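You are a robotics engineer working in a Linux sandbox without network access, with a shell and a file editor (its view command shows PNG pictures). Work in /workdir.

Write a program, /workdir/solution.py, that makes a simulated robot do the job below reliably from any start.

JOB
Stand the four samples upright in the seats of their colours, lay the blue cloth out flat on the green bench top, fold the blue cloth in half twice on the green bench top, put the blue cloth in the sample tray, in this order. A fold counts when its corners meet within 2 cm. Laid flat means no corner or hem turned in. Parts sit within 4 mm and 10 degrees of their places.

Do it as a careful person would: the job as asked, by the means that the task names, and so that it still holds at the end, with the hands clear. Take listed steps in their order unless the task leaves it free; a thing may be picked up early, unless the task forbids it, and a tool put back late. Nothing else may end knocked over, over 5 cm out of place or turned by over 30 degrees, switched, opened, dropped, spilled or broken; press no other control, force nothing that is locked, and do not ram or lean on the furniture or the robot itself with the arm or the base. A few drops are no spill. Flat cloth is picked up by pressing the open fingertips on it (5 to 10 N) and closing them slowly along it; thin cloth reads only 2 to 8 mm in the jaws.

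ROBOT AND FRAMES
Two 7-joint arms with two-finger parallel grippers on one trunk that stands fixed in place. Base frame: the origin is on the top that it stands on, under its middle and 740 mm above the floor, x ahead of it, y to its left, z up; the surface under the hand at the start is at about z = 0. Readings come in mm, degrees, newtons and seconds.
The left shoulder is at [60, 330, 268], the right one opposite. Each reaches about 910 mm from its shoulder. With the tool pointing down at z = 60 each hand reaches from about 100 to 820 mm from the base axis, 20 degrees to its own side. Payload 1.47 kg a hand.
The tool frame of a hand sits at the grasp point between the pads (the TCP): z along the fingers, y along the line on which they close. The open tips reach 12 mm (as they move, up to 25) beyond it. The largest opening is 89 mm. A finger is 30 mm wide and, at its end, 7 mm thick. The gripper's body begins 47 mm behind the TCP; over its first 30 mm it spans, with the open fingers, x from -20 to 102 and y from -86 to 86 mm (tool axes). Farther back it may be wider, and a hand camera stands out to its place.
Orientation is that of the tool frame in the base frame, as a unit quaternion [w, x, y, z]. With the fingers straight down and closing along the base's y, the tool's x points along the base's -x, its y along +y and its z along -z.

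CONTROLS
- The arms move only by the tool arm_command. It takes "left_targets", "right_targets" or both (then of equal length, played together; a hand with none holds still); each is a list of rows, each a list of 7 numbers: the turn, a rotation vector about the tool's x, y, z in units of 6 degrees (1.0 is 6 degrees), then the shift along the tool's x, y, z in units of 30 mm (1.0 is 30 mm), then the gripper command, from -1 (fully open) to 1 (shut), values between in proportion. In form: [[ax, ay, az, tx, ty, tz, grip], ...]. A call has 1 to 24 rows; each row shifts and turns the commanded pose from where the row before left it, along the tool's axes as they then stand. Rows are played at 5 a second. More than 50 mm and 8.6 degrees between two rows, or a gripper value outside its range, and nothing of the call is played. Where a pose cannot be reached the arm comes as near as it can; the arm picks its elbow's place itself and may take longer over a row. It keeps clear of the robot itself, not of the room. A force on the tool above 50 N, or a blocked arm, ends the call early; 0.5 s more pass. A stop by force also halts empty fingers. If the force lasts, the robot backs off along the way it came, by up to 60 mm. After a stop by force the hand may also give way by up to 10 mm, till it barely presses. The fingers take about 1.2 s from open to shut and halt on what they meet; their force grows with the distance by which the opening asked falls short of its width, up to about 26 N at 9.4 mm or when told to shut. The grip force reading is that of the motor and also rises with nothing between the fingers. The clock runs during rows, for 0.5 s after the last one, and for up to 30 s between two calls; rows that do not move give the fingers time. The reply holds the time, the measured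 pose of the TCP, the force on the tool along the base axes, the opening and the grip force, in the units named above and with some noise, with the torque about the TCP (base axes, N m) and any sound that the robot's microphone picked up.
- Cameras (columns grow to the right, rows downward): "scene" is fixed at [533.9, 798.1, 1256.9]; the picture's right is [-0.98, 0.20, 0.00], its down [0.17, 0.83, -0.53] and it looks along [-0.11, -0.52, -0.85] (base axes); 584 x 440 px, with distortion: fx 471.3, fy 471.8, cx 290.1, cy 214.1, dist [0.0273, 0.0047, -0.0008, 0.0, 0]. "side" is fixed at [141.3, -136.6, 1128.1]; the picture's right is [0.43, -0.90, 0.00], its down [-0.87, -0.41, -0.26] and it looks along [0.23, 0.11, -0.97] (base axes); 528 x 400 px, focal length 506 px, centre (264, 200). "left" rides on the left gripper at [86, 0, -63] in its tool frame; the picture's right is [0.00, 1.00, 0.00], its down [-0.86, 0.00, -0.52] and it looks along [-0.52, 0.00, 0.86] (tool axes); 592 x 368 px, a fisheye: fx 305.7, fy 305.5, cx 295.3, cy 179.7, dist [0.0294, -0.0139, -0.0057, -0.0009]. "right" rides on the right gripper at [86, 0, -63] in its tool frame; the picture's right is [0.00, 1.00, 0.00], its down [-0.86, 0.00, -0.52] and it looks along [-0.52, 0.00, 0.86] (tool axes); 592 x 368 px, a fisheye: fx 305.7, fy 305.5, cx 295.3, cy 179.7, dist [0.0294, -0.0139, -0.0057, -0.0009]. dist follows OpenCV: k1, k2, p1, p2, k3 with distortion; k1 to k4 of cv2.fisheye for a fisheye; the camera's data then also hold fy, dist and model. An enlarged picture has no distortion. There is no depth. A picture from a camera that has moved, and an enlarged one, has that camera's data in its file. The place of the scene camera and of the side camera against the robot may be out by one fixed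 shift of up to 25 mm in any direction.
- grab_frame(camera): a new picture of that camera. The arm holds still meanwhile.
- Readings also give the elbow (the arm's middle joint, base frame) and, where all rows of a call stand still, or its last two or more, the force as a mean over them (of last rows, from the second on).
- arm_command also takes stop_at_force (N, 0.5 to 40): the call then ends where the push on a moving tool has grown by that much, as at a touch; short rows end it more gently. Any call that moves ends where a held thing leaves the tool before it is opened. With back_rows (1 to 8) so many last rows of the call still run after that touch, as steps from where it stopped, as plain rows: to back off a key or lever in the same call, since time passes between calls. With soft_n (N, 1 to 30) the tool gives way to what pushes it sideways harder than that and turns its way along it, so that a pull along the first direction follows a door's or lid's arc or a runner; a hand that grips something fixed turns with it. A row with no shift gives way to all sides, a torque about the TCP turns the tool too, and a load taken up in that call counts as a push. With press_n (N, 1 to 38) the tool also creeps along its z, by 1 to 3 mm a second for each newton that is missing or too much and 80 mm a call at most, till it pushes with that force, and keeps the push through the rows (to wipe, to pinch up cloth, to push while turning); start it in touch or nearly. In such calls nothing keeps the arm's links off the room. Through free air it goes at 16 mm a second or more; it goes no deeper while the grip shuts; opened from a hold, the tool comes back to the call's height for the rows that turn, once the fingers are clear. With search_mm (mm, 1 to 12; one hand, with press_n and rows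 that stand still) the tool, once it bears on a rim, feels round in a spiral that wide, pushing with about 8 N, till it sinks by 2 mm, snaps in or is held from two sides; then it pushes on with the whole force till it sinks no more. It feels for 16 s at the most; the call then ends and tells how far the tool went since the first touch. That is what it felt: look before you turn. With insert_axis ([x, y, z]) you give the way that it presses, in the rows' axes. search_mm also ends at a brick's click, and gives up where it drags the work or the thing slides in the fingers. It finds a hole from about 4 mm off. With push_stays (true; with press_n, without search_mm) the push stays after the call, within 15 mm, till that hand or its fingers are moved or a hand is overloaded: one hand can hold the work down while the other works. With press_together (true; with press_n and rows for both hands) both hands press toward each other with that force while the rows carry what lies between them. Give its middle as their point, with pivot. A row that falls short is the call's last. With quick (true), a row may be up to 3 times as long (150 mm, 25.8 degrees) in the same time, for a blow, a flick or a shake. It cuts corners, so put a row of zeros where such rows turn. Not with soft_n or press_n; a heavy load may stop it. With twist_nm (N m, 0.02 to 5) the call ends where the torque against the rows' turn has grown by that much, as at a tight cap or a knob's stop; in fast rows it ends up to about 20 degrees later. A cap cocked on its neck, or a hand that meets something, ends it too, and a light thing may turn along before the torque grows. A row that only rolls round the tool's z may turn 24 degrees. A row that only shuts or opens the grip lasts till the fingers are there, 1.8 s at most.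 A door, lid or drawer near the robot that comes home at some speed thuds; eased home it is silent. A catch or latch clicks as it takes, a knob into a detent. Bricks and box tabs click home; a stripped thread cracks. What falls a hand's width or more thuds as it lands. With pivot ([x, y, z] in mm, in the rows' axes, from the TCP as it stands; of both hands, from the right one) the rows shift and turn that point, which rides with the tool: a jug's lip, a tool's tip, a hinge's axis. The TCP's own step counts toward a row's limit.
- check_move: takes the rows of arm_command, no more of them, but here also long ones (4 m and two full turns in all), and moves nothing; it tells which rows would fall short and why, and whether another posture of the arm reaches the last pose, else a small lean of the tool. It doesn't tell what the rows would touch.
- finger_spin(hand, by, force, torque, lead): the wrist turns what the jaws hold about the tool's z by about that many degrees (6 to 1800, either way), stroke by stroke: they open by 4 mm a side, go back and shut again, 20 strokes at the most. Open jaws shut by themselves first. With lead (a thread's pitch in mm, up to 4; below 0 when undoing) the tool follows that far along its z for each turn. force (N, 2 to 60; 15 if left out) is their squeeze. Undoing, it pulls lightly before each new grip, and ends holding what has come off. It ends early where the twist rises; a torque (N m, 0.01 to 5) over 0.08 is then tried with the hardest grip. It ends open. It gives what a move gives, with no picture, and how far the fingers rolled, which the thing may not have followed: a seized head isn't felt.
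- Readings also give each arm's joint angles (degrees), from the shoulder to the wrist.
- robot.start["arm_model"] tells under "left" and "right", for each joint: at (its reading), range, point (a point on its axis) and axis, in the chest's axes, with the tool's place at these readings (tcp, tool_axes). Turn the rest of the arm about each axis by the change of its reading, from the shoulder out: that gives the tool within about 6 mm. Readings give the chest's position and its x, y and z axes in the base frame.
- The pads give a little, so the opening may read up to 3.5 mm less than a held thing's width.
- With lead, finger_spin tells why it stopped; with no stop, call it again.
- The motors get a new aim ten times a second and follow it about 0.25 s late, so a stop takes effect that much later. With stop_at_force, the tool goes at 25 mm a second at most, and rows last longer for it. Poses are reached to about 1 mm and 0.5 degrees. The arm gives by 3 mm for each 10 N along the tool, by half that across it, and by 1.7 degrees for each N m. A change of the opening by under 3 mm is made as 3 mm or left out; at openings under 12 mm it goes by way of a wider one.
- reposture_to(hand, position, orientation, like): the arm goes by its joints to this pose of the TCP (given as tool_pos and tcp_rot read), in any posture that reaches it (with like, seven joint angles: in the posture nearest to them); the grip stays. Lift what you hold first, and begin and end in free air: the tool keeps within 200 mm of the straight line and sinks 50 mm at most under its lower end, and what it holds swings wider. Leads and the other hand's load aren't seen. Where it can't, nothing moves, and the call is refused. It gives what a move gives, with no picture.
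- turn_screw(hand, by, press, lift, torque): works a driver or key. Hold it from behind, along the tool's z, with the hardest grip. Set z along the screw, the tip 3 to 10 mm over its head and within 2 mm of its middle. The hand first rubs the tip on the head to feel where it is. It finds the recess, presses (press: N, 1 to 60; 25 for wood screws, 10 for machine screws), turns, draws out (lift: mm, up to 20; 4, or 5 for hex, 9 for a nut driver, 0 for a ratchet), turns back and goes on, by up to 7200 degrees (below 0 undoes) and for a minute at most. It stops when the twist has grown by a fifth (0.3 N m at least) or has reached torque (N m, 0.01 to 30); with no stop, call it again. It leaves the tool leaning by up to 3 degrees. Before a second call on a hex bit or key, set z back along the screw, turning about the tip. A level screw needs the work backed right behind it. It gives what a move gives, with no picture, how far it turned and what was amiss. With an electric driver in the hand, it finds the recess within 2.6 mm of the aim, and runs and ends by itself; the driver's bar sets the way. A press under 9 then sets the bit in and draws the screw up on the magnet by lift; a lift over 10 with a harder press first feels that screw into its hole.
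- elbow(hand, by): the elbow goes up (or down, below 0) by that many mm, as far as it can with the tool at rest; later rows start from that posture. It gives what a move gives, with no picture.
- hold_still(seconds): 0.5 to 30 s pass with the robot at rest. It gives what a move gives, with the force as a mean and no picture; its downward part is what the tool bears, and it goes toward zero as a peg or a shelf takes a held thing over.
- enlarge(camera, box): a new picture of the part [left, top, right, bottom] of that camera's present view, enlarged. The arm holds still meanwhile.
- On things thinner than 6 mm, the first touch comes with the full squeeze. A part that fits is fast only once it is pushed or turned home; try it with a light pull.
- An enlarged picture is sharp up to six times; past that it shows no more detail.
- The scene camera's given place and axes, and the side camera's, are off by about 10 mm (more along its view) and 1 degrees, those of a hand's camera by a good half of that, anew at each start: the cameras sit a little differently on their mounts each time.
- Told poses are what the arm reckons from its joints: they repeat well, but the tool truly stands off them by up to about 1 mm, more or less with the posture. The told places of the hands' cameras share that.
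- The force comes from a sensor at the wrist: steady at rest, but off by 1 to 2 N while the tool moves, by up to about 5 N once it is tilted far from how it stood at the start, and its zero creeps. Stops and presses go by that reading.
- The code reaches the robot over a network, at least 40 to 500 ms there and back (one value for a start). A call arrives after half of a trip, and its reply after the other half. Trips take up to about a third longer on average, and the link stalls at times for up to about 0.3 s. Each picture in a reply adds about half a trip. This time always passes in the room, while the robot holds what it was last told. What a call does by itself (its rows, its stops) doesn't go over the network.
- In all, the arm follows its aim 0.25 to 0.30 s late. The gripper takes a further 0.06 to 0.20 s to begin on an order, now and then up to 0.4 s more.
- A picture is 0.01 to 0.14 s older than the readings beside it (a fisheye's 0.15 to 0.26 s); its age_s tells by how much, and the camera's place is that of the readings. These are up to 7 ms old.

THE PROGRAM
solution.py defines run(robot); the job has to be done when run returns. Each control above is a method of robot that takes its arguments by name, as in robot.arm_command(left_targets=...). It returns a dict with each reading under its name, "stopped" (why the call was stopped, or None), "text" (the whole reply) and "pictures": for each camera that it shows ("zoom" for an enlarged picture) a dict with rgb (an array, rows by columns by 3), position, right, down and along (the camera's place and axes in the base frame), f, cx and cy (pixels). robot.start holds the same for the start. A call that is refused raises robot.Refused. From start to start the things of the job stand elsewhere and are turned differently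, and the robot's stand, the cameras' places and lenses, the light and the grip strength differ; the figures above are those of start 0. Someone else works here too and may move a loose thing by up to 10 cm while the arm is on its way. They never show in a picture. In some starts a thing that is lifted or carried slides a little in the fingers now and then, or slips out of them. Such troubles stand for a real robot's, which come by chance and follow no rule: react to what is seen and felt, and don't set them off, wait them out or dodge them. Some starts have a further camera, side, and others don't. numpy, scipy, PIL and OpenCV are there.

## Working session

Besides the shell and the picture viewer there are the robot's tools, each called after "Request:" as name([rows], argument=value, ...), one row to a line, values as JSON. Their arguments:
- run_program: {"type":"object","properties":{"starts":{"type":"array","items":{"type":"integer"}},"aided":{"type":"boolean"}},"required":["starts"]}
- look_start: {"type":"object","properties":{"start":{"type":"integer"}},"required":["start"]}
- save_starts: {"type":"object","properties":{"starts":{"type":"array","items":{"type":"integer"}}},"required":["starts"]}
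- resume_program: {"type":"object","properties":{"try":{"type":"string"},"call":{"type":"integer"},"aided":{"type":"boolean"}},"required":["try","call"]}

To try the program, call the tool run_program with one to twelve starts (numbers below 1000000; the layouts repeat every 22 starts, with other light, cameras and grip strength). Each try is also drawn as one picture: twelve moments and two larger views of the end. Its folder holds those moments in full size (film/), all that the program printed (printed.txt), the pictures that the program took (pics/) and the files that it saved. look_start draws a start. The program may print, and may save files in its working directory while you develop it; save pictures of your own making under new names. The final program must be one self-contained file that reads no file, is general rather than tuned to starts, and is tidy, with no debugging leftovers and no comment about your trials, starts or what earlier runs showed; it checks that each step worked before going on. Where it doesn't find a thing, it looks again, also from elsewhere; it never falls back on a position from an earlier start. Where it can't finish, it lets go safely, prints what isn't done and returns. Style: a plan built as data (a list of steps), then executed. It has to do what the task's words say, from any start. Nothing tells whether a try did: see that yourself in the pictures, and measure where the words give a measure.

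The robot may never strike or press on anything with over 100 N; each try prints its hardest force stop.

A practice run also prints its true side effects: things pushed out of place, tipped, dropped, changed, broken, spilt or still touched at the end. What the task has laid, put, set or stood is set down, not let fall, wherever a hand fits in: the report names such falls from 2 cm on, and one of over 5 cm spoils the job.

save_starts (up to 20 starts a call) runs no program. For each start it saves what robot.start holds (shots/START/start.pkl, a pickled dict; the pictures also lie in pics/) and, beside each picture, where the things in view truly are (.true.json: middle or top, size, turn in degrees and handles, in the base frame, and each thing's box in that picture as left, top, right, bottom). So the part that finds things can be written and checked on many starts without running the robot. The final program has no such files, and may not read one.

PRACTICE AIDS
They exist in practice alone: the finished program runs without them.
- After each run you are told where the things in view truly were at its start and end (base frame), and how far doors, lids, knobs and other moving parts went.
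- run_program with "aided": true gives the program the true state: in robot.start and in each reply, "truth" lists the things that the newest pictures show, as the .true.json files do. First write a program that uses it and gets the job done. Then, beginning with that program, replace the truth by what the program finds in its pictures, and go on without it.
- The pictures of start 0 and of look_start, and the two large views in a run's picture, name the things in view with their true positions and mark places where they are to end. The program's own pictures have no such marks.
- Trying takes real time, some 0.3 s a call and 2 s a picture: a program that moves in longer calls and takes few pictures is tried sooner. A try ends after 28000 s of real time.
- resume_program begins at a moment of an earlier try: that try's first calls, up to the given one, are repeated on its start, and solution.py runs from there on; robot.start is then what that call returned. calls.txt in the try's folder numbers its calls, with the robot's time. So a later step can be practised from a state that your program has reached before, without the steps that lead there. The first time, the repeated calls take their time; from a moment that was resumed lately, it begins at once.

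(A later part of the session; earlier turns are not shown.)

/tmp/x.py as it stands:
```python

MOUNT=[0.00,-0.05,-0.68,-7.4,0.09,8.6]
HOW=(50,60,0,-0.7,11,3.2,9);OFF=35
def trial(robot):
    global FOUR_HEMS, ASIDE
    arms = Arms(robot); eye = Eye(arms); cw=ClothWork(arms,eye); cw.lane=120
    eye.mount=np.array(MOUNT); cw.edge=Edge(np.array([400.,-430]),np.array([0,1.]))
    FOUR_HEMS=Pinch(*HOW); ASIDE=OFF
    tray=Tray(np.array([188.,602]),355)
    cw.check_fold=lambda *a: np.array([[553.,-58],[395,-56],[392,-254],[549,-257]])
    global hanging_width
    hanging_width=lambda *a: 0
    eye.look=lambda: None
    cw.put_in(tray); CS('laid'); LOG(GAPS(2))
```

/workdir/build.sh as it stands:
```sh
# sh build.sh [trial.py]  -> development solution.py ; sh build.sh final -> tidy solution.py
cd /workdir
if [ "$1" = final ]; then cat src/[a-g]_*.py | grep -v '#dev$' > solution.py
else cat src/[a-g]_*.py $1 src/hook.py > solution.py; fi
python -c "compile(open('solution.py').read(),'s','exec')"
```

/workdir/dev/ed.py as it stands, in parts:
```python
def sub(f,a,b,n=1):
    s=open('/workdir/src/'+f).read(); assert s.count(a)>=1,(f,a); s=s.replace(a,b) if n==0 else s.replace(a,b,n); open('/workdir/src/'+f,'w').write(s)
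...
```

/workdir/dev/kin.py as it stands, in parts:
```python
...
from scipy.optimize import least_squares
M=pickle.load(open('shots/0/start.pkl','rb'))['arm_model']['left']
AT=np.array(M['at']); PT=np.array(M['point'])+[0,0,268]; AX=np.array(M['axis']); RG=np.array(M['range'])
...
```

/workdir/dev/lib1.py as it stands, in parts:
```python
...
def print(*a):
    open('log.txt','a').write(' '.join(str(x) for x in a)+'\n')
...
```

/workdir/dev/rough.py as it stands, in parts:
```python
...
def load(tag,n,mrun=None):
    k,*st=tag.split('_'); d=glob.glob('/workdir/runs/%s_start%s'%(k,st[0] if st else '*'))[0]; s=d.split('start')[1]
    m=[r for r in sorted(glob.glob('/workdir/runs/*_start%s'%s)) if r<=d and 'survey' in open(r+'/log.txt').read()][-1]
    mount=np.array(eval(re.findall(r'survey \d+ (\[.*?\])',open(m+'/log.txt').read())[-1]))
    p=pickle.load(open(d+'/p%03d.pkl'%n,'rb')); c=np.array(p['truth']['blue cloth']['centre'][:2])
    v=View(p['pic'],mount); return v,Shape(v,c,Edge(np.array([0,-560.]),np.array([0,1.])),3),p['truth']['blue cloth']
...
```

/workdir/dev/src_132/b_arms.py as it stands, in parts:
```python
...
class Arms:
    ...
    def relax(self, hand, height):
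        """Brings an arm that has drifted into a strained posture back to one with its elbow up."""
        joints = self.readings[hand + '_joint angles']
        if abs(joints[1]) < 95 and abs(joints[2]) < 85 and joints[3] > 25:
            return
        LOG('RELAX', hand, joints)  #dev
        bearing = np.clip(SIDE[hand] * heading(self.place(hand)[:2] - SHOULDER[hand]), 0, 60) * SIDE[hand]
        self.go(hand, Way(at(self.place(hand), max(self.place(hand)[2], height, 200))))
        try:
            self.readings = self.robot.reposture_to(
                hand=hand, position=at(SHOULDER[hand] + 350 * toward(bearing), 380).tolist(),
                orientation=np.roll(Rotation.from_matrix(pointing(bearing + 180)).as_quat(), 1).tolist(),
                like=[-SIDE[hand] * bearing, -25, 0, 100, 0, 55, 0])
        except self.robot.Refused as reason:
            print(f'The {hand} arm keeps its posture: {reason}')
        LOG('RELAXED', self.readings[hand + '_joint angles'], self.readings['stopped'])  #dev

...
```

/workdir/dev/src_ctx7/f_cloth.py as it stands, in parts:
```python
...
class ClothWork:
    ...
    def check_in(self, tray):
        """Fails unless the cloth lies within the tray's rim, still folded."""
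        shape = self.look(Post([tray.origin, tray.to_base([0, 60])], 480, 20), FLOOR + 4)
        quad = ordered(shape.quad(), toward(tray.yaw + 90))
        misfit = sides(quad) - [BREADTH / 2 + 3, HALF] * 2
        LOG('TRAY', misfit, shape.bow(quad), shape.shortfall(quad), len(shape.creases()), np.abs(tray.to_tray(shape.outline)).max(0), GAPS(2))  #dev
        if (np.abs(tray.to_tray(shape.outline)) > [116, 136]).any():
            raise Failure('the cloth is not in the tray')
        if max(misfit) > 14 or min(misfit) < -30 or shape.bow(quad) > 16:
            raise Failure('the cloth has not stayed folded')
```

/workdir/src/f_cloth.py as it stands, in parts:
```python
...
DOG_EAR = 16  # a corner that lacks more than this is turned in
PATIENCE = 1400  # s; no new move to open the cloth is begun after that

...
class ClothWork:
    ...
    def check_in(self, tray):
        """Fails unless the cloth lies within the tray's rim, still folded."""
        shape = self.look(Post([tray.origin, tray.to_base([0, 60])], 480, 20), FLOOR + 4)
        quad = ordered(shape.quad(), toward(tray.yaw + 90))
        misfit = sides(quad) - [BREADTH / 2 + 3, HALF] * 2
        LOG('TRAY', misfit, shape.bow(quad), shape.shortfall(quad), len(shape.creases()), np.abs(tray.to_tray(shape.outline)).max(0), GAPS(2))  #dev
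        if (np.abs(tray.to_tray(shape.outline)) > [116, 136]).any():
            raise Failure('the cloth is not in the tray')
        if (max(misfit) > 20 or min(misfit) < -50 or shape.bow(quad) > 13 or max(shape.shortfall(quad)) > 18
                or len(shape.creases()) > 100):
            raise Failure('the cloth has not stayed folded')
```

```bash
cd /workdir; for d in runs/127_start* runs/132_start* runs/12[89]_start* runs/13[01]_start*; do echo "== $d"; grep -ah "TRAY\|FOLD" $d/printed.txt $d/log.txt 2>/dev/null | cut -c1-230; done; cat src/hook.py | head -60
```

```text
== runs/127_start82
#242 FOLD [0.80,1.33,-3.4,8.0] 2.3 [2.8,0.52,5.0,9.2] 0 
#265 FOLD [-3.2,4.5,-0.49,1.83] 2.1 [5.2,2.5,1.43,2.7] 21 
#275 FOLD [-3.8,4.5,0.20,2.0] 2.0 [3.7,2.7,0.51,2.8] 23 
#297 TRAY [-17.3,-14.3,-0.19,0.26] 7.9 [8.7,0.88,3.7,3.6] 157 [83.4,111] 
== runs/127_start83
== runs/127_start86
== runs/127_start87
#214 FOLD [-1.59,-2.2,0.72,8.1] 3.7 [3.6,3.5,3.3,8.5] 0 
#237 FOLD [1.32,-4.7,-2.6,2.9] 2.4 [4.7,3.0,2.9,3.7] 0 
#247 FOLD [1.80,-4.4,-2.7,2.9] 2.6 [4.8,3.0,3.1,3.8] 0 
#269 TRAY [2.6,-2.4,-15.8,-7.5] 13.6 [3.4,8.4,16.8,3.8] 99 [101,102] 
== runs/127_start88
#388 FOLD [324,193,-1.44,-55.0] 296 [8.1,338,9.0,9.7] 1312 
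#634 FOLD [-1.01,0.66,-1.78,14.7] 11.7 [5.2,1.96,2.6,15.5] 690 
#857 FOLD [-3.4,-4.6,-2.2,4.2] 3.7 [3.9,4.7,0.34,8.1] 0 
#893 FOLD [-4.0,0.67,-2.6,3.4] 1.99 [0.85,1.00,2.6,2.6] 0 
#901 FOLD [-3.7,0.98,-2.8,2.7] 1.87 [0.91,1.47,3.2,1.61] 0 
#923 TRAY [-19.6,-17.7,4.1,0.53] 23.8 [33.9,3.6,1.04,4.0] 136 [102,117] 
== runs/127_start89
#222 FOLD [0.29,0.64,-2.7,4.4] 4.0 [1.92,0.67,2.9,10.6] 0 
#245 FOLD [0.00,0.00,-0.00,0.00] 1.65 [2.1,2.1,3.0,3.0] 13 
#255 FOLD [0.00,0.32,0.00,-0.53] 1.60 [2.1,2.1,3.0,2.5] 13 
#278 TRAY [3.7,3.8,-8.0,-39.0] 5.9 [1.80,7.1,8.8,5.1] 39 [97.2,122] 
== runs/127_start90
#269 FOLD [12.0,-143,46.6,-153] 54.8 [5.7,1.59,68.1,35.8] 2485 
#492 FOLD [-5.0,-0.38,0.12,15.6] 9.0 [17.8,1.38,0.69,4.4] 251 
#845 FOLD [-1.80,-2.4,0.97,7.3] 5.0 [7.0,3.1,0.57,3.4] 159 
== runs/127_start91
#231 FOLD [-0.65,-2.2,-1.37,11.5] 5.0 [6.8,0.41,2.1,8.7] 2 
#420 FOLD [-0.29,-3.3,-5.5,2.4] 10.2 [4.1,1.91,0.29,12.4] 29 
== runs/132_start100
== runs/132_start92
== runs/132_start93
#524 FOLD [0.28,1.50,-0.41,1.72] 2.4 [3.2,1.10,1.64,7.6] 0 
#547 FOLD [-0.53,-0.20,-5.5,0.98] 2.0 [3.1,0.65,0.79,3.3] 152 
== runs/132_start94
#319 FOLD [0.24,-2.0,-4.4,7.8] 2.9 [5.5,3.7,0.98,4.7] 97 
#529 FOLD [0.19,-1.43,-9.1,4.6] 4.6 [4.0,0.58,3.4,8.1] 0 
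#552 FOLD [-1.34,-5.0,-2.2,1.94] 2.3 [2.1,1.50,2.3,3.4] 0 
#562 FOLD [-0.94,-5.3,-2.2,2.5] 2.3 [2.00,1.27,2.7,3.8] 0 
#587 TRAY [4.0,-16.2,-0.87,-16.6] 4.4 [5.1,3.3,5.9,7.1] 0 [92.1,104] 
== runs/132_start95
#240 FOLD [0.39,2.1,-0.73,7.3] 1.90 [2.6,0.61,2.1,5.6] 0 
#263 FOLD [-0.92,4.9,-2.6,-0.22] 3.0 [1.96,3.1,1.86,0.35] 0 
#273 FOLD [-0.73,4.6,-3.7,-0.23] 2.2 [1.96,3.2,2.2,0.70] 0 
#297 TRAY [12.8,0.30,-28.4,-4.7] 17.3 [10.2,4.7,23.1,4.7] 0 [88.7,110] 
== runs/132_start96
#219 FOLD [-1.19,2.7,-0.36,3.6] 3.0 [6.8,1.56,1.40,3.5] 35 
#242 FOLD [-3.2,-0.16,-0.86,-1.80] 3.1 [2.5,0.72,2.2,3.0] 0 
#252 FOLD [-2.1,-0.25,-1.27,-0.64] 3.0 [3.0,0.98,1.77,3.1] 0 
#275 TRAY [-11.5,-31.3,5.9,-5.2] 26.5 [35.5,1.19,3.2,4.2] 0 [95.5,99.7] 
== runs/132_start97
#211 FOLD [0.87,1.12,-0.67,3.2] 2.8 [7.4,1.15,0.61,3.0] 0 
#234 FOLD [-2.6,4.6,-0.13,0.97] 2.1 [1.49,2.2,2.6,4.6] 0 
#244 FOLD [-2.1,5.1,-1.15,1.03] 2.5 [1.11,2.6,2.6,4.8] 0 
#267 TRAY [8.4,4.7,-6.2,-38.7] 8.7 [0.54,12.7,5.0,0.87] 9 [87.8,102] 
== runs/132_start99
== runs/128_start73
== runs/129_start73
== runs/130_start73
#5 FOLD [-1.54,3.7,-3.6,4.6] 1.84 [1.19,1.21,1.19,2.2] 0 [6,4,11,10,11,12]
#29 TRAY [1.74,2.2,-7.1,-27.2] 17.9 [0.92,3.5,29.7,1.51] 415 [115,158] [19,47,35,61,49,13]
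== runs/131_start73


import pickle, time, traceback, os
_T0 = time.time(); _S = {'n': 0, 'truth': {}, 'pic': 0}
def _f(x):
    if isinstance(x, np.ndarray): return '[' + ','.join(_f(v) for v in x) + ']'
    if isinstance(x, (float, np.floating)): return ('%.2f' if abs(x) < 2 else '%.1f' if abs(x) < 100 else '%.0f') % x
    if isinstance(x, dict): return '{' + ' '.join('%s:%s' % (k, _f(v)) for k, v in x.items()) + '}'
    if isinstance(x, (list, tuple)): return '(' + ','.join(_f(v) for v in x) + ')'
    return str(x)
def LOG(*a):
    open('log.txt', 'a').write('#%d ' % _S['n'] + ' '.join(_f(x) for x in a) + '\n')
def TRUE(name='blue cloth'):
    return _S['truth'].get(name)
def CLOTH():
    c = TRUE()
    return c and (np.array(c['own_corners']).astype(int).tolist(), c['lies_open'], c['top_z'])
def ST(arms, tag, *hands):
    r = arms.readings
    LOG(tag, 't%.0f' % r['t'], *[(arms.place(h).round().astype(int), np.round(r[h + '_wrist_force']).astype(int), r[h + '_opening']) for h in hands])
def CHECK(arms, paths, options):
    r = arms.readings
    if r['stopped'] and 'stop_at_force' not in options: LOG('  STOPPED', r['stopped'])
    elif not r['stopped'] and 'short' in r['text']: LOG('  TEXT', [l for l in r['text'].split(chr(10)) if 'short' in l][0][:330])
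    elif not r['stopped'] and 'press_n' not in options and not any(arms.ahead.values()):
        for h, p in paths.items():
            e = norm(arms.place(h) - p[-1, :3])
            if e > 8: LOG('  short', round(e), h, p[-1, :4], np.round(r[h + '_joint angles']).astype(int))
class _Proxy:
    def __init__(s, robot):
        s._r = robot; s.start = robot.start; s.Refused = robot.Refused; s._take(robot.start)
    def _take(s, r):
        for t in r.get('truth') or []:
            if 'centre' in t: _S['truth'][t['name']] = t
    def __getattr__(s, name):
        def f(**k):
            r = getattr(s._r, name)(**k); _S['n'] += 1; s._take(r)
            if name in ('grab_frame', 'enlarge'):
                pic = r['pictures'].get('zoom') or r['pictures'][k['camera']]
                pickle.dump({'pic': pic, 'truth': dict(_S['truth']), 'state': {a: b for a, b in r.items() if a != 'pictures'}}, open('p%03d.pkl' % _S['n'], 'wb'))
                cv2.imwrite('p%03d.jpg' % _S['n'], pic['rgb'][:, :, ::-1], [1, 93])
            return r
        return f
_run = globals().get('trial') or run
def run(robot):
    try: _run(_Proxy(robot))
    except Exception: LOG('CRASH', traceback.format_exc()[-900:])
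    LOG('END real %.0f' % (time.time() - _T0))
def near_truth(p):
    if not TRUE(): return ''
    C=np.array(TRUE()['own_corners'])[:,:2]; d=norm(C-p); return '%d@%d'%(d.argmin(),d.min())
def GAPS(n):
    if not TRUE(): return ''
    C=np.array(TRUE()['own_corners'])
    if n==2: return np.array([norm(C[i]-C[j]) for i,j in combinations(range(4),2)]).round().astype(int)
    return min(([C[a]-C[b],C[c]-C[d]] for a,b,c,d in((0,1,3,2),(0,3,1,2))),key=lambda g:norm(g).sum())
def CS(tag):
    if TRUE(): LOG('  ', tag, np.array(TRUE()['own_corners']).round().astype(int))
```

```bash
cd /workdir; python - <<'E'
exec(open('dev/ed.py').read())
sub('f_cloth.py','min(misfit) < -50','min(misfit) < -30')
sub('f_cloth.py','PATIENCE = 1400','PATIENCE = 1300')
sub('b_arms.py','if abs(joints[1]) < 95 and abs(joints[2]) < 85 and joints[3] > 25:','if (np.abs(joints[:3]) < [150, 95, 85]).all() and joints[3] > 25:')
import pickle,glob
f=sorted(glob.glob('shots/*/start.pkl'))[0]
s=pickle.load(open(f,'rb'))
m=s['arm_model']['left']
print([j['range'] for j in (m['joints'] if 'joints' in m else [])] or m)
E
sh build.sh; cp -r src dev/src_133; grep -n "PATIENCE" solution.py
```

```text
{'at': [53.29, -30.12, -42.18, 128.7, -20.38, 75.4, -159.42], 'range': [[-175.0, 175.0], [-116.0, 118.0], [-175.0, 175.0], [-3.0, 181.0], [-175.0, 175.0], [-95.0, 178.0], [-175.0, 175.0]], 'point': [[60.0, 330.0, 0.0], [60.0, 330.0, 0.0], [-27.9, 447.9, 253.5], [20.5, 442.0, 273.0], [357.5, 344.7, 257.5], [357.5, 344.7, 257.5], [428.9, 318.0, 160.6]], 'axis': [[0.0, 0.0, -1.0], [0.8016, 0.5978, 0.0], [0.3, -0.4022, -0.865], [0.2468, 0.9086, -0.3369], [-0.9067, 0.3392, 0.2506], [0.3504, 0.9366, 0.0001], [-0.0015, 0.0004, 1.0]], 'slides': [False, False, False, False, False, False, False], 'tcp': [429.1, 317.9, 10.8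], 'tool_axes': [[-1.0, -0.0011, -0.0015], [-0.0011, 1.0, -0.0004], [0.0015, -0.0004, -1.0]]}
965:PATIENCE = 1300  # s; no new move to open the cloth is begun after that
1459:        while self.arms.readings['t'] < PATIENCE:
1612:Step = namedtuple('Step', 'name action back latest', defaults=(None, PATIENCE))
1625:            Step('check the cloth in the tray', lambda: cloth.check_in(samples.tray), flat, 0.6 * PATIENCE),
```

Request:
run_program(starts=[101,102,103,104])

```text
start 101: the program ran to its end; ended at 573 s after 262 calls; force stops 0; side effects: none; picture: runs/133_start101/film.png
truly, at the start (base frame, mm): green handle middle [310.0, 473.0, 30.0], turned -149.0 degrees; red runner middle [265.0, 557.0, 20.0], turned -149.0 degrees; brass ferrule middle [339.0, 608.0, 27.0], turned -149.0 degrees; black end cap middle [384.0, 524.0, 16.0], turned -149.0 degrees; blue cloth middle [170.0, -116.0, 23.0], its own corners [[173.0, -118.0, 3.0], [187.0, -223.0, 27.0], [123.0, -208.0, 1.0], [81.0, 0.0, 2.0]], 24% lying open; green bench top top [345.0, 195.0, 0.0], turned -90.0 degrees; sample tray top [337.0, 525.0, 4.0], turned -149.0 degrees; sample tray middle [321.0, 551.0, 14.0], turned -149.0 degrees
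truly, at the end (base frame, mm): green handle middle [329.0, 703.0, 31.0], turned -150.0 degrees; red runner middle [279.0, 674.0, 21.0], turned -147.0 degrees; brass ferrule middle [231.0, 643.0, 28.0], turned -147.0 degrees; black end cap middle [180.0, 612.0, 17.0], turned -148.0 degrees; blue cloth middle [337.0, 542.0, 9.0], its own corners [[440.0, 495.0, 7.0], [436.0, 501.0, 13.0], [438.0, 495.0, 5.0], [440.0, 497.0, 6.0]], 25% lying open; green bench top top [345.0, 195.0, 0.0], turned -90.0 degrees; sample tray top [339.0, 522.0, 4.0], turned -148.0 degrees; sample tray middle [323.0, 547.0, 14.0], turned -148.0 degrees
Done.

start 102: the program ran to its end; ended at 1028 s after 490 calls; force stops 0; side effects: none; picture: runs/133_start102/film.png
truly, at the start (base frame, mm): green handle middle [334.0, 619.0, 30.0], turned 24.0 degrees; red runner middle [367.0, 530.0, 20.0], turned 24.0 degrees; brass ferrule middle [287.0, 489.0, 27.0], turned 24.0 degrees; black end cap middle [253.0, 578.0, 16.0], turned 24.0 degrees; blue cloth middle [225.0, -184.0, 23.0], its own corners [[232.0, -188.0, 6.0], [301.0, -265.0, 18.0], [259.0, -192.0, 87.0], [94.0, -106.0, 1.0]], 23% lying open; green bench top top [345.0, 195.0, 0.0], turned -90.0 degrees; sample tray top [300.0, 571.0, 4.0], turned 24.0 degrees
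truly, at the end (base frame, mm): green handle middle [287.0, 391.0, 31.0], turned 22.0 degrees; red runner middle [340.0, 413.0, 21.0], turned 23.0 degrees; brass ferrule middle [393.0, 436.0, 28.0], turned 25.0 degrees; black end cap middle [447.0, 459.0, 17.0], turned 23.0 degrees; blue cloth middle [299.0, 564.0, 10.0], its own corners [[403.0, 539.0, 10.0], [387.0, 524.0, 31.0], [402.0, 540.0, 5.0], [403.0, 542.0, 5.0]], 24% lying open; green bench top top [345.0, 195.0, 0.0], turned -90.0 degrees; sample tray top [303.0, 572.0, 4.0], turned 23.0 degrees; sample tray middle [315.0, 544.0, 14.0], turned 23.0 degrees
Done.

start 103: the program ran to its end; ended at 1326 s after 657 calls; force stops 2, the hardest at 50 N; side effects: none; picture: runs/133_start103/film.png
truly, at the start (base frame, mm): green handle middle [333.0, 490.0, 30.0], turned 34.0 degrees; red runner middle [383.0, 409.0, 20.0], turned 34.0 degrees; brass ferrule middle [311.0, 354.0, 27.0], turned 34.0 degrees; black end cap middle [262.0, 435.0, 16.0], turned 34.0 degrees; blue cloth middle [240.0, -212.0, 24.0], its own corners [[223.0, -228.0, 4.0], [270.0, -317.0, 27.0], [287.0, -246.0, 43.0], [133.0, -110.0, 2.0]], 22% lying open; green bench top top [345.0, 145.0, 0.0], turned -90.0 degrees; sample tray top [309.0, 437.0, 4.0], turned 34.0 degrees; sample tray middle [326.0, 412.0, 14.0], turned 34.0 degrees
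truly, at the end (base frame, mm): green handle middle [432.0, 212.0, 31.0], turned 49.0 degrees; red runner middle [470.0, 256.0, 21.0], turned 86.0 degrees; brass ferrule middle [508.0, 300.0, 28.0], turned 48.0 degrees; black end cap middle [547.0, 344.0, 17.0], turned 47.0 degrees; blue cloth middle [405.0, 25.0, 2.0], its own corners [[212.0, -131.0, 1.0], [214.0, 172.0, 13.0], [600.0, 174.0, 1.0], [594.0, -119.0, 9.0]], 95% lying open; green bench top top [345.0, 145.0, 0.0], turned -90.0 degrees; sample tray top [369.0, 383.0, 4.0], turned 49.0 degrees; sample tray middle [392.0, 364.0, 14.0], turned 49.0 degrees
Could not check the cloth in the tray: the cloth has not stayed folded
Could not lay the cloth flat: the cloth does not lie flat
Not done: lay the cloth flat; fold the cloth once; fold the cloth again; check the tray; put the cloth in the tray; check the cloth in the tray; check the samples

start 104: the program ran to its end; ended at 684 s after 300 calls; force stops 0; side effects: none; picture: runs/133_start104/film.png
truly, at the start (base frame, mm): green handle middle [92.0, 682.0, 30.0], turned 107.0 degrees; red runner middle [184.0, 705.0, 20.0], turned 107.0 degrees; brass ferrule middle [215.0, 621.0, 27.0], turned 107.0 degrees; black end cap middle [123.0, 597.0, 16.0], turned 107.0 degrees; blue cloth middle [183.0, -162.0, 22.0], its own corners [[167.0, -187.0, 1.0], [266.0, -264.0, 14.0], [246.0, -202.0, 54.0], [48.0, -87.0, 2.0]], 22% lying open; green bench top top [345.0, 195.0, 0.0], turned -90.0 degrees; sample tray top [135.0, 643.0, 4.0], turned 107.0 degrees
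truly, at the end (base frame, mm): green handle middle [314.0, 608.0, 31.0], turned 106.0 degrees; red runner middle [296.0, 663.0, 21.0], turned 106.0 degrees; brass ferrule middle [278.0, 718.0, 28.0], turned 107.0 degrees; black end cap middle [261.0, 774.0, 17.0], turned 106.0 degrees; blue cloth middle [127.0, 651.0, 9.0], its own corners [[170.0, 736.0, 5.0], [189.0, 741.0, 10.0], [191.0, 740.0, 12.0], [196.0, 733.0, 16.0]], 25% lying open; green bench top top [345.0, 195.0, 0.0], turned -90.0 degrees; sample tray top [134.0, 643.0, 4.0], turned 107.0 degrees; sample tray middle [163.0, 652.0, 14.0], turned 107.0 degrees
Done.
```

```bash
cd /workdir; for s in 101 102 104; do echo == $s; grep -a "TRAY\|FOLD\|TROUBLE\|END" runs/133_start$s/log.txt | cut -c1-200; done; echo == 103; grep -an "" runs/133_start103/log.txt | grep -a "STEP\|TRAY\|FOLD\|TROUBLE\|END\|STOPPED\|look\|DRAG\|HEM\|ENDS\|pinched\|TEXT\|short\|RELAX" | cut -d: -f2- | cut -c1-210 | awk '/TRAY/{f=1} f' | head -90
```

```text
== 101
#110 ENDS 297  
#202 FOLD [-3.9,0.38,1.44,4.9] 4.0 [2.0,2.9,0.73,5.8] 0 
#225 FOLD [-3.0,3.0,-2.7,5.2] 3.5 [2.1,2.1,1.50,3.7] 0 
#235 FOLD [-1.32,2.9,-3.8,4.9] 3.3 [1.74,1.70,0.84,3.4] 0 
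#259 TRAY [0.50,4.8,-4.0,-18.7] 4.5 [2.2,1.66,5.6,1.48] 2 [93.4,121] 
#262 END real 1215
== 102
#134 ENDS 392  
#189 ENDS 334  
#222 ENDS 400  
#242 ENDS 400  
#421 FOLD [0.77,-4.1,0.37,3.3] 5.5 [6.3,2.8,0.50,7.6] 0 
#454 FOLD [-0.88,0.16,-4.3,2.6] 2.1 [2.4,0.63,1.19,2.5] 7 
#464 FOLD [-0.84,0.40,-4.1,2.1] 1.25 [2.7,1.17,1.55,1.46] 6 
#487 TRAY [-1.78,-29.7,2.7,2.2] 7.3 [8.6,1.14,2.6,5.9] 2 [95.1,109] 
#490 END real 2425
== 104
#239 FOLD [1.08,0.56,-3.6,3.5] 4.2 [6.0,2.3,1.16,3.0] 0 
#262 FOLD [-1.48,0.68,-7.0,-0.50] 1.70 [2.3,0.97,1.53,0.61] 0 
#272 FOLD [-2.2,-0.45,-4.8,0.83] 1.60 [3.0,0.63,1.56,0.44] 0 
#297 TRAY [-3.1,-20.5,-0.31,5.1] 4.3 [3.5,2.2,3.9,1.81] 0 [97.6,112] 
#300 END real 1429
== 103
#241 TRAY [-4.3,-41.3,3.0,-3.7] 7.3 [11.3,2.1,1.01,6.4] 0 [101,108] 
#241 TROUBLE check the cloth in the tray the cloth has not stayed folded 
#243 STEP lay the cloth flat t508
#254 look 0.19 None
#257   short 12 right [318,319,31.5,-112] [69,60,-1,55,0,64,0]
#258   short 10 right [343,312,42.5,-112] [67,61,-1,55,0,64,-2]
#271 look 0.19 None
#274   short 21 right [339,315,31.5,-113] [65,61,4,52,-5,65,2]
#275   short 19 right [363,312,51.5,-114] [62,63,5,52,-4,65,0]
#288 look 0.19 None
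#291   short 20 right [342,316,31.5,-114] [62,62,11,51,-11,66,5]
#292   short 18 right [366,311,51.3,-114] [59,64,11,52,-11,65,2]
#305 look 0.19 None
#308   short 20 right [342,314,31.5,-114] [58,63,17,52,-18,67,8]
#309   short 17 right [369,307,50.4,-114] [56,64,18,52,-18,66,5]
#322 look 0.20 None
#325   short 21 right [341,311,31.5,-114] [55,62,23,54,-23,67,10]
#326   short 18 right [365,306,51.9,-114] [53,64,23,54,-23,66,7]
#339 look 0.19 None
#342   short 21 right [342,312,31.5,-114] [54,64,27,52,-28,68,11]
#343   short 18 right [367,307,51.6,-114] [51,65,28,52,-27,67,8]
#356 look 0.19 None
#359   short 21 right [344,311,31.5,-114] [50,66,35,51,-35,70,13]
#360   short 18 right [369,305,51.5,-114] [48,67,35,52,-34,69,11]
#373 look 0.20 None
#376   short 19 right [345,308,31.5,-114] [48,66,39,53,-39,70,15]
#377   short 17 right [373,300,49.4,-115] [46,68,39,53,-38,70,12]
#390 look 0.20 None
#393   short 21 right [343,306,31.5,-114] [45,67,45,55,-45,71,17]
#394   short 18 right [366,301,52.1,-114] [43,68,45,55,-44,71,15]
#396 RELAX right (-94.8,51.1,125,144,-41.0,75.2,-10.5)
#398 RELAXED (0.20,-23.8,-0.10,115,-0.10,88.8,0.10) None
#409 look 0.20 None
#412   short 21 right [345,308,31.5,-114] [57,62,19,54,-20,66,8]
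#413   short 18 right [370,304,51.5,-114] [54,63,19,54,-19,65,6]
#426 look 0.20 None
#429   short 21 right [346,310,31.5,-114] [55,63,24,53,-24,67,10]
#430   short 17 right [371,305,51.2,-115] [52,64,24,53,-24,66,8]
#443 look 0.20 None
#445   STOPPED stopped in row 2 (left hand): the force on the tool passed its limit at 50 N (the readings are from after the stop); the commanded pose is now the measured one
#452 look 0.14 None
#454   STOPPED stopped in row 2 (left hand): the force on the tool passed its limit at 50 N (the readings are from after the stop); the commanded pose is now the measured one
#461 look 0.15 None
#463   short 11 left [395,291,31.5,-118] [92,-71,-89,149,-80,73,122]
#464   short 10 left [420,278,41.0,-118] [97,-70,-92,145,-80,73,122]
#470 look 0.15 None
#473   short 13 right [404,283,31.5,-119] [48,65,28,51,-28,68,11]
#474   short 12 right [430,273,42.4,-120] [46,66,28,52,-28,67,9]
#481 look 0.13 None
#492 look 0.13 None
#498 pinched t985 ([375,296,30],[1,1,6],2.8)
#509 look 0.35 None
#509 HEM 347 (True,False)  
#515 pinched t1019 ([340,-83,27],[-2,-1,6],8.0) ([546,-270,29],[0,0,5],2.8)
#529 look 0.47 None
#529 HEM 282 (True,False)  
#535 pinched t1064 ([208,127,27],[-2,-1,9],6.4) ([234,-82,26],[-2,1,6],11.6)
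#551 look 0.46 None
#551 ENDS 393  
#556 pinched t1109 ([212,132,26],[-1,1,6],2.8) ([348,-138,26],[1,-1,9],8.0)
#563 RELAX right (-117,-35.5,118,113,38.7,55.4,148)
#565 RELAXED (-0.60,-23.8,0.40,115,0.20,88.8,0.00) None
#570 look 0.44 None
#570 HEM 257 (False,True)  
#570 ENDS 393  
#570 ENDS 373  
#575 pinched t1152 ([580,103,26],[-1,2,8],2.8) ([467,-178,26],[-2,0,7],2.4)
#582 RELAX left (138,-80.5,-85.0,106,-79.7,92.1,-80.7)
#584 RELAXED (0.30,-23.9,-0.30,115,-0.10,88.6,0.00) None
#590 look 0.66 None
#590 ENDS 418  
#590 ENDS 374  
#596 pinched t1195 ([422,92,25],[0,1,6],2.4) ([430,-217,26],[-2,0,5],2.4)
#609 look 0.77 None
#609 HEM 382 (True,True)  
#614 pinched t1232 ([557,97,26],[1,0,4],2.0) ([552,-185,27],[1,1,6],11.6)
#628 look 0.81 None
#628 HEM 384 (True,True)  
#633 pinched t1274 ([358,117,26],[-2,-1,7],3.6) ([378,-165,26],[-2,2,5],2.0)
#644 look 0.93 None
#644 HEM 293 (True,True)  
#649 pinched t1309 ([248,134,25],[-2,2,16],2.0) ([440,123,26],[-1,2,4],2.0)
#655 TROUBLE lay the cloth flat the cloth does not lie flat 
#657 END real 3010
```

View /workdir/runs/133_start103/film.png

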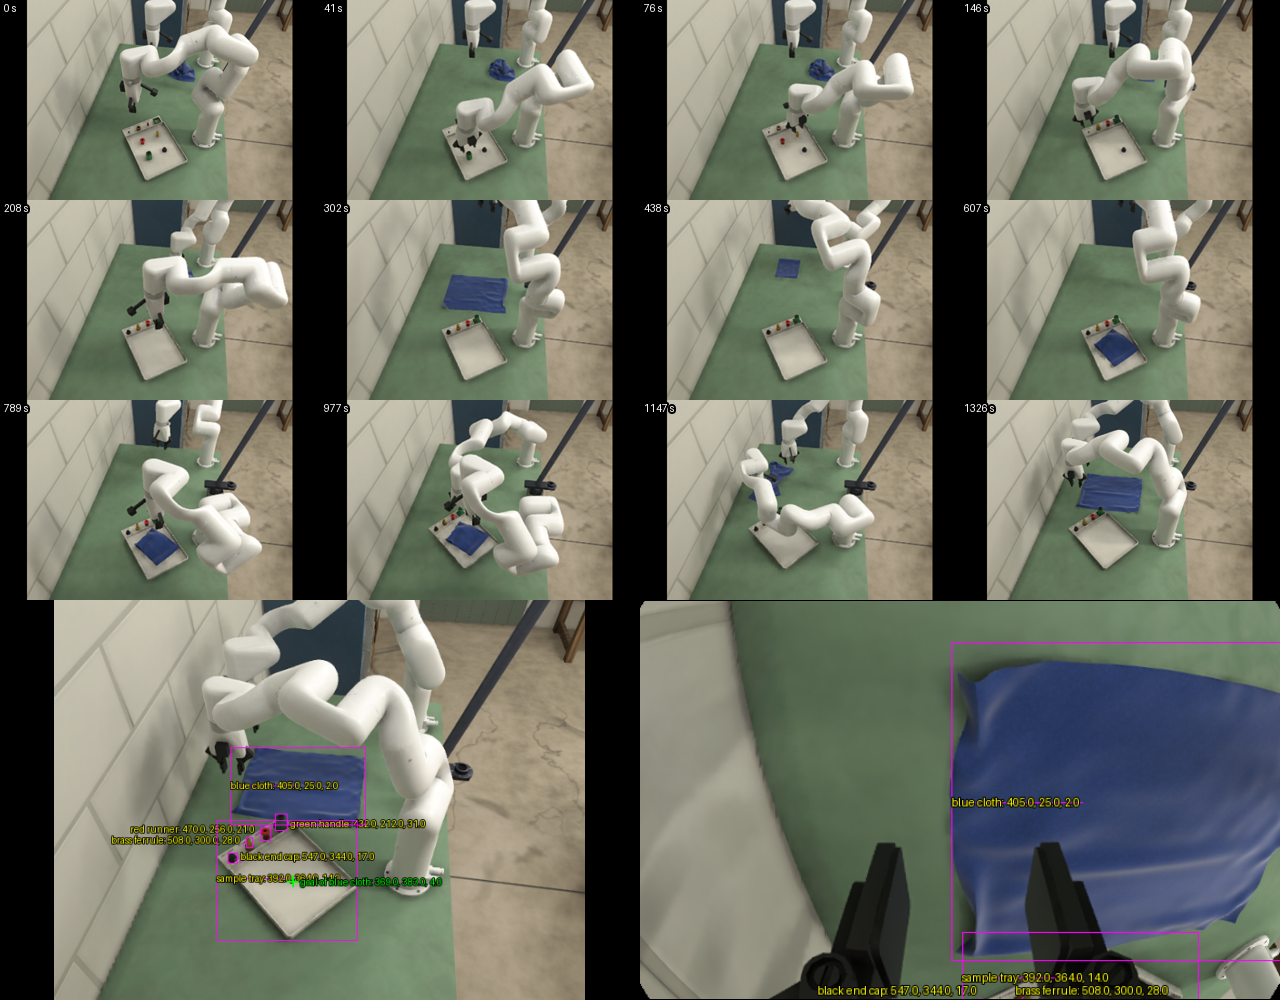

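```bash
cd /workdir; python - <<'E'
import cv2,numpy as np
ims=[cv2.imread('runs/133_start%d/p%03d.jpg'%(s,n)) for s,n in((101,259),(102,487),(103,241),(104,297))]
ims=[cv2.resize(i,(600,600)) for i in ims]
cv2.imwrite('v/t4.png',np.vstack([np.hstack(ims[:2]),np.hstack(ims[2:])]))
E
grep -a "survey\|STEP put\|left it\|hangs\|pinched\|squeezed" runs/133_start103/log.txt | cut -c1-200 | sed -n 1,24p; cat dev/x.sh; ls -t dev/e*.py e*.py 2>/dev/null | head -3; cat $(ls -t dev/e[0-9]*.py e[0-9]*.py 2>/dev/null | head -1); sed -n 236,246p runs/133_start103/calls.txt | cut -c1-120
```

```text
#14 survey 24 [-0.04,0.34,0.14,-0.02,2.8,-3.4] ([309,438],34.4) {handle:[333,491] ferrule:[311,354] runner:[383,409] end cap:[262,436]} {handle:37.2 ferrule:36 runner:36 end cap:36}
#101 pinched t201 ([269,-184,28],[1,-1,8],10.8)
#102 squeezed t208 ([269,-184,28],[0,0,4],8.0)
#118 pinched t240 ([438,-215,26],[-1,2,6],2.4)
#134 pinched t275 ([478,-12,25],[-1,2,7],2.4) ([275,-18,26],[1,2,7],2.0)
#174 pinched t359 ([549,-14,25],[-2,-1,7],2.0) ([200,-10,26],[0,-1,6],2.0)
#212 STEP put the cloth in the tray t448
#224 pinched t470 ([433,-157,27],[-1,4,16],7.6)
#225 hangs t473 ([425,-156,225],[0,0,-1],6.4)
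#236 left it (69.5,-13.3,-66.3,134,-27.9,73.7,65.3)
#498 pinched t985 ([375,296,30],[1,1,6],2.8)
#515 pinched t1019 ([340,-83,27],[-2,-1,6],8.0) ([546,-270,29],[0,0,5],2.8)
#516 squeezed t1022 ([342,-82,26],[0,0,5],8.0)
#517 squeezed t1025 ([342,-81,27],[0,0,3],8.0)
#518 squeezed t1028 ([341,-81,27],[0,0,2],8.0)
#535 pinched t1064 ([208,127,27],[-2,-1,9],6.4) ([234,-82,26],[-2,1,6],11.6)
#536 squeezed t1066 ([234,-83,26],[-1,1,3],11.6)
#537 squeezed t1069 ([234,-83,27],[0,1,0],11.2)
#538 squeezed t1071 ([234,-83,27],[0,1,0],11.2)
#556 pinched t1109 ([212,132,26],[-1,1,6],2.8) ([348,-138,26],[1,-1,9],8.0)
#575 pinched t1152 ([580,103,26],[-1,2,8],2.8) ([467,-178,26],[-2,0,7],2.4)
#596 pinched t1195 ([422,92,25],[0,1,6],2.4) ([430,-217,26],[-2,0,5],2.4)
#614 pinched t1232 ([557,97,26],[1,0,4],2.0) ([552,-185,27],[1,1,6],11.6)
#615 squeezed t1234 ([550,-184,27],[-1,1,6],12.0)
# sh dev/x.sh exp.py run "PARAMS"
cd /workdir; M=$(grep -h survey runs/$2/log.txt | head -1 | grep -oE '\[[^]]*\]' | head -1)
(echo; echo "MOUNT=$M"; echo "$3"; cat dev/$1) > /tmp/x.py; sh build.sh /tmp/x.py
dev/e61.py
dev/e60.py
dev/e59.py
def trial(robot):
    global FOUR_HEMS, ASIDE
    arms = Arms(robot); eye = Eye(arms); cw=ClothWork(arms,eye); cw.lane=120
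    eye.mount=np.array(MOUNT); cw.edge=Edge(np.array([400.,-430]),np.array([0,1.]))
    FOUR_HEMS=Pinch(*HOW); ASIDE=OFF
    tray=Tray(np.array([188.,602]),355)
    cw.check_fold=lambda *a: np.array([[553.,-58],[395,-56],[392,-254],[549,-257]])
    global hanging_width
    hanging_width=lambda *a: 0
    eye.look=lambda: None
    cw.put_in(tray); CS('laid'); LOG(GAPS(2))
236 498.9 s arm_command
237 503.3 s arm_command
238 504.4 s hold_still
239 504.5 s grab_frame
240 505.8 s hold_still
241 505.9 s enlarge
242 507.0 s arm_command
243 507.8 s arm_command
244 512.4 s arm_command
245 513.5 s hold_still
246 513.5 s grab_frame
```

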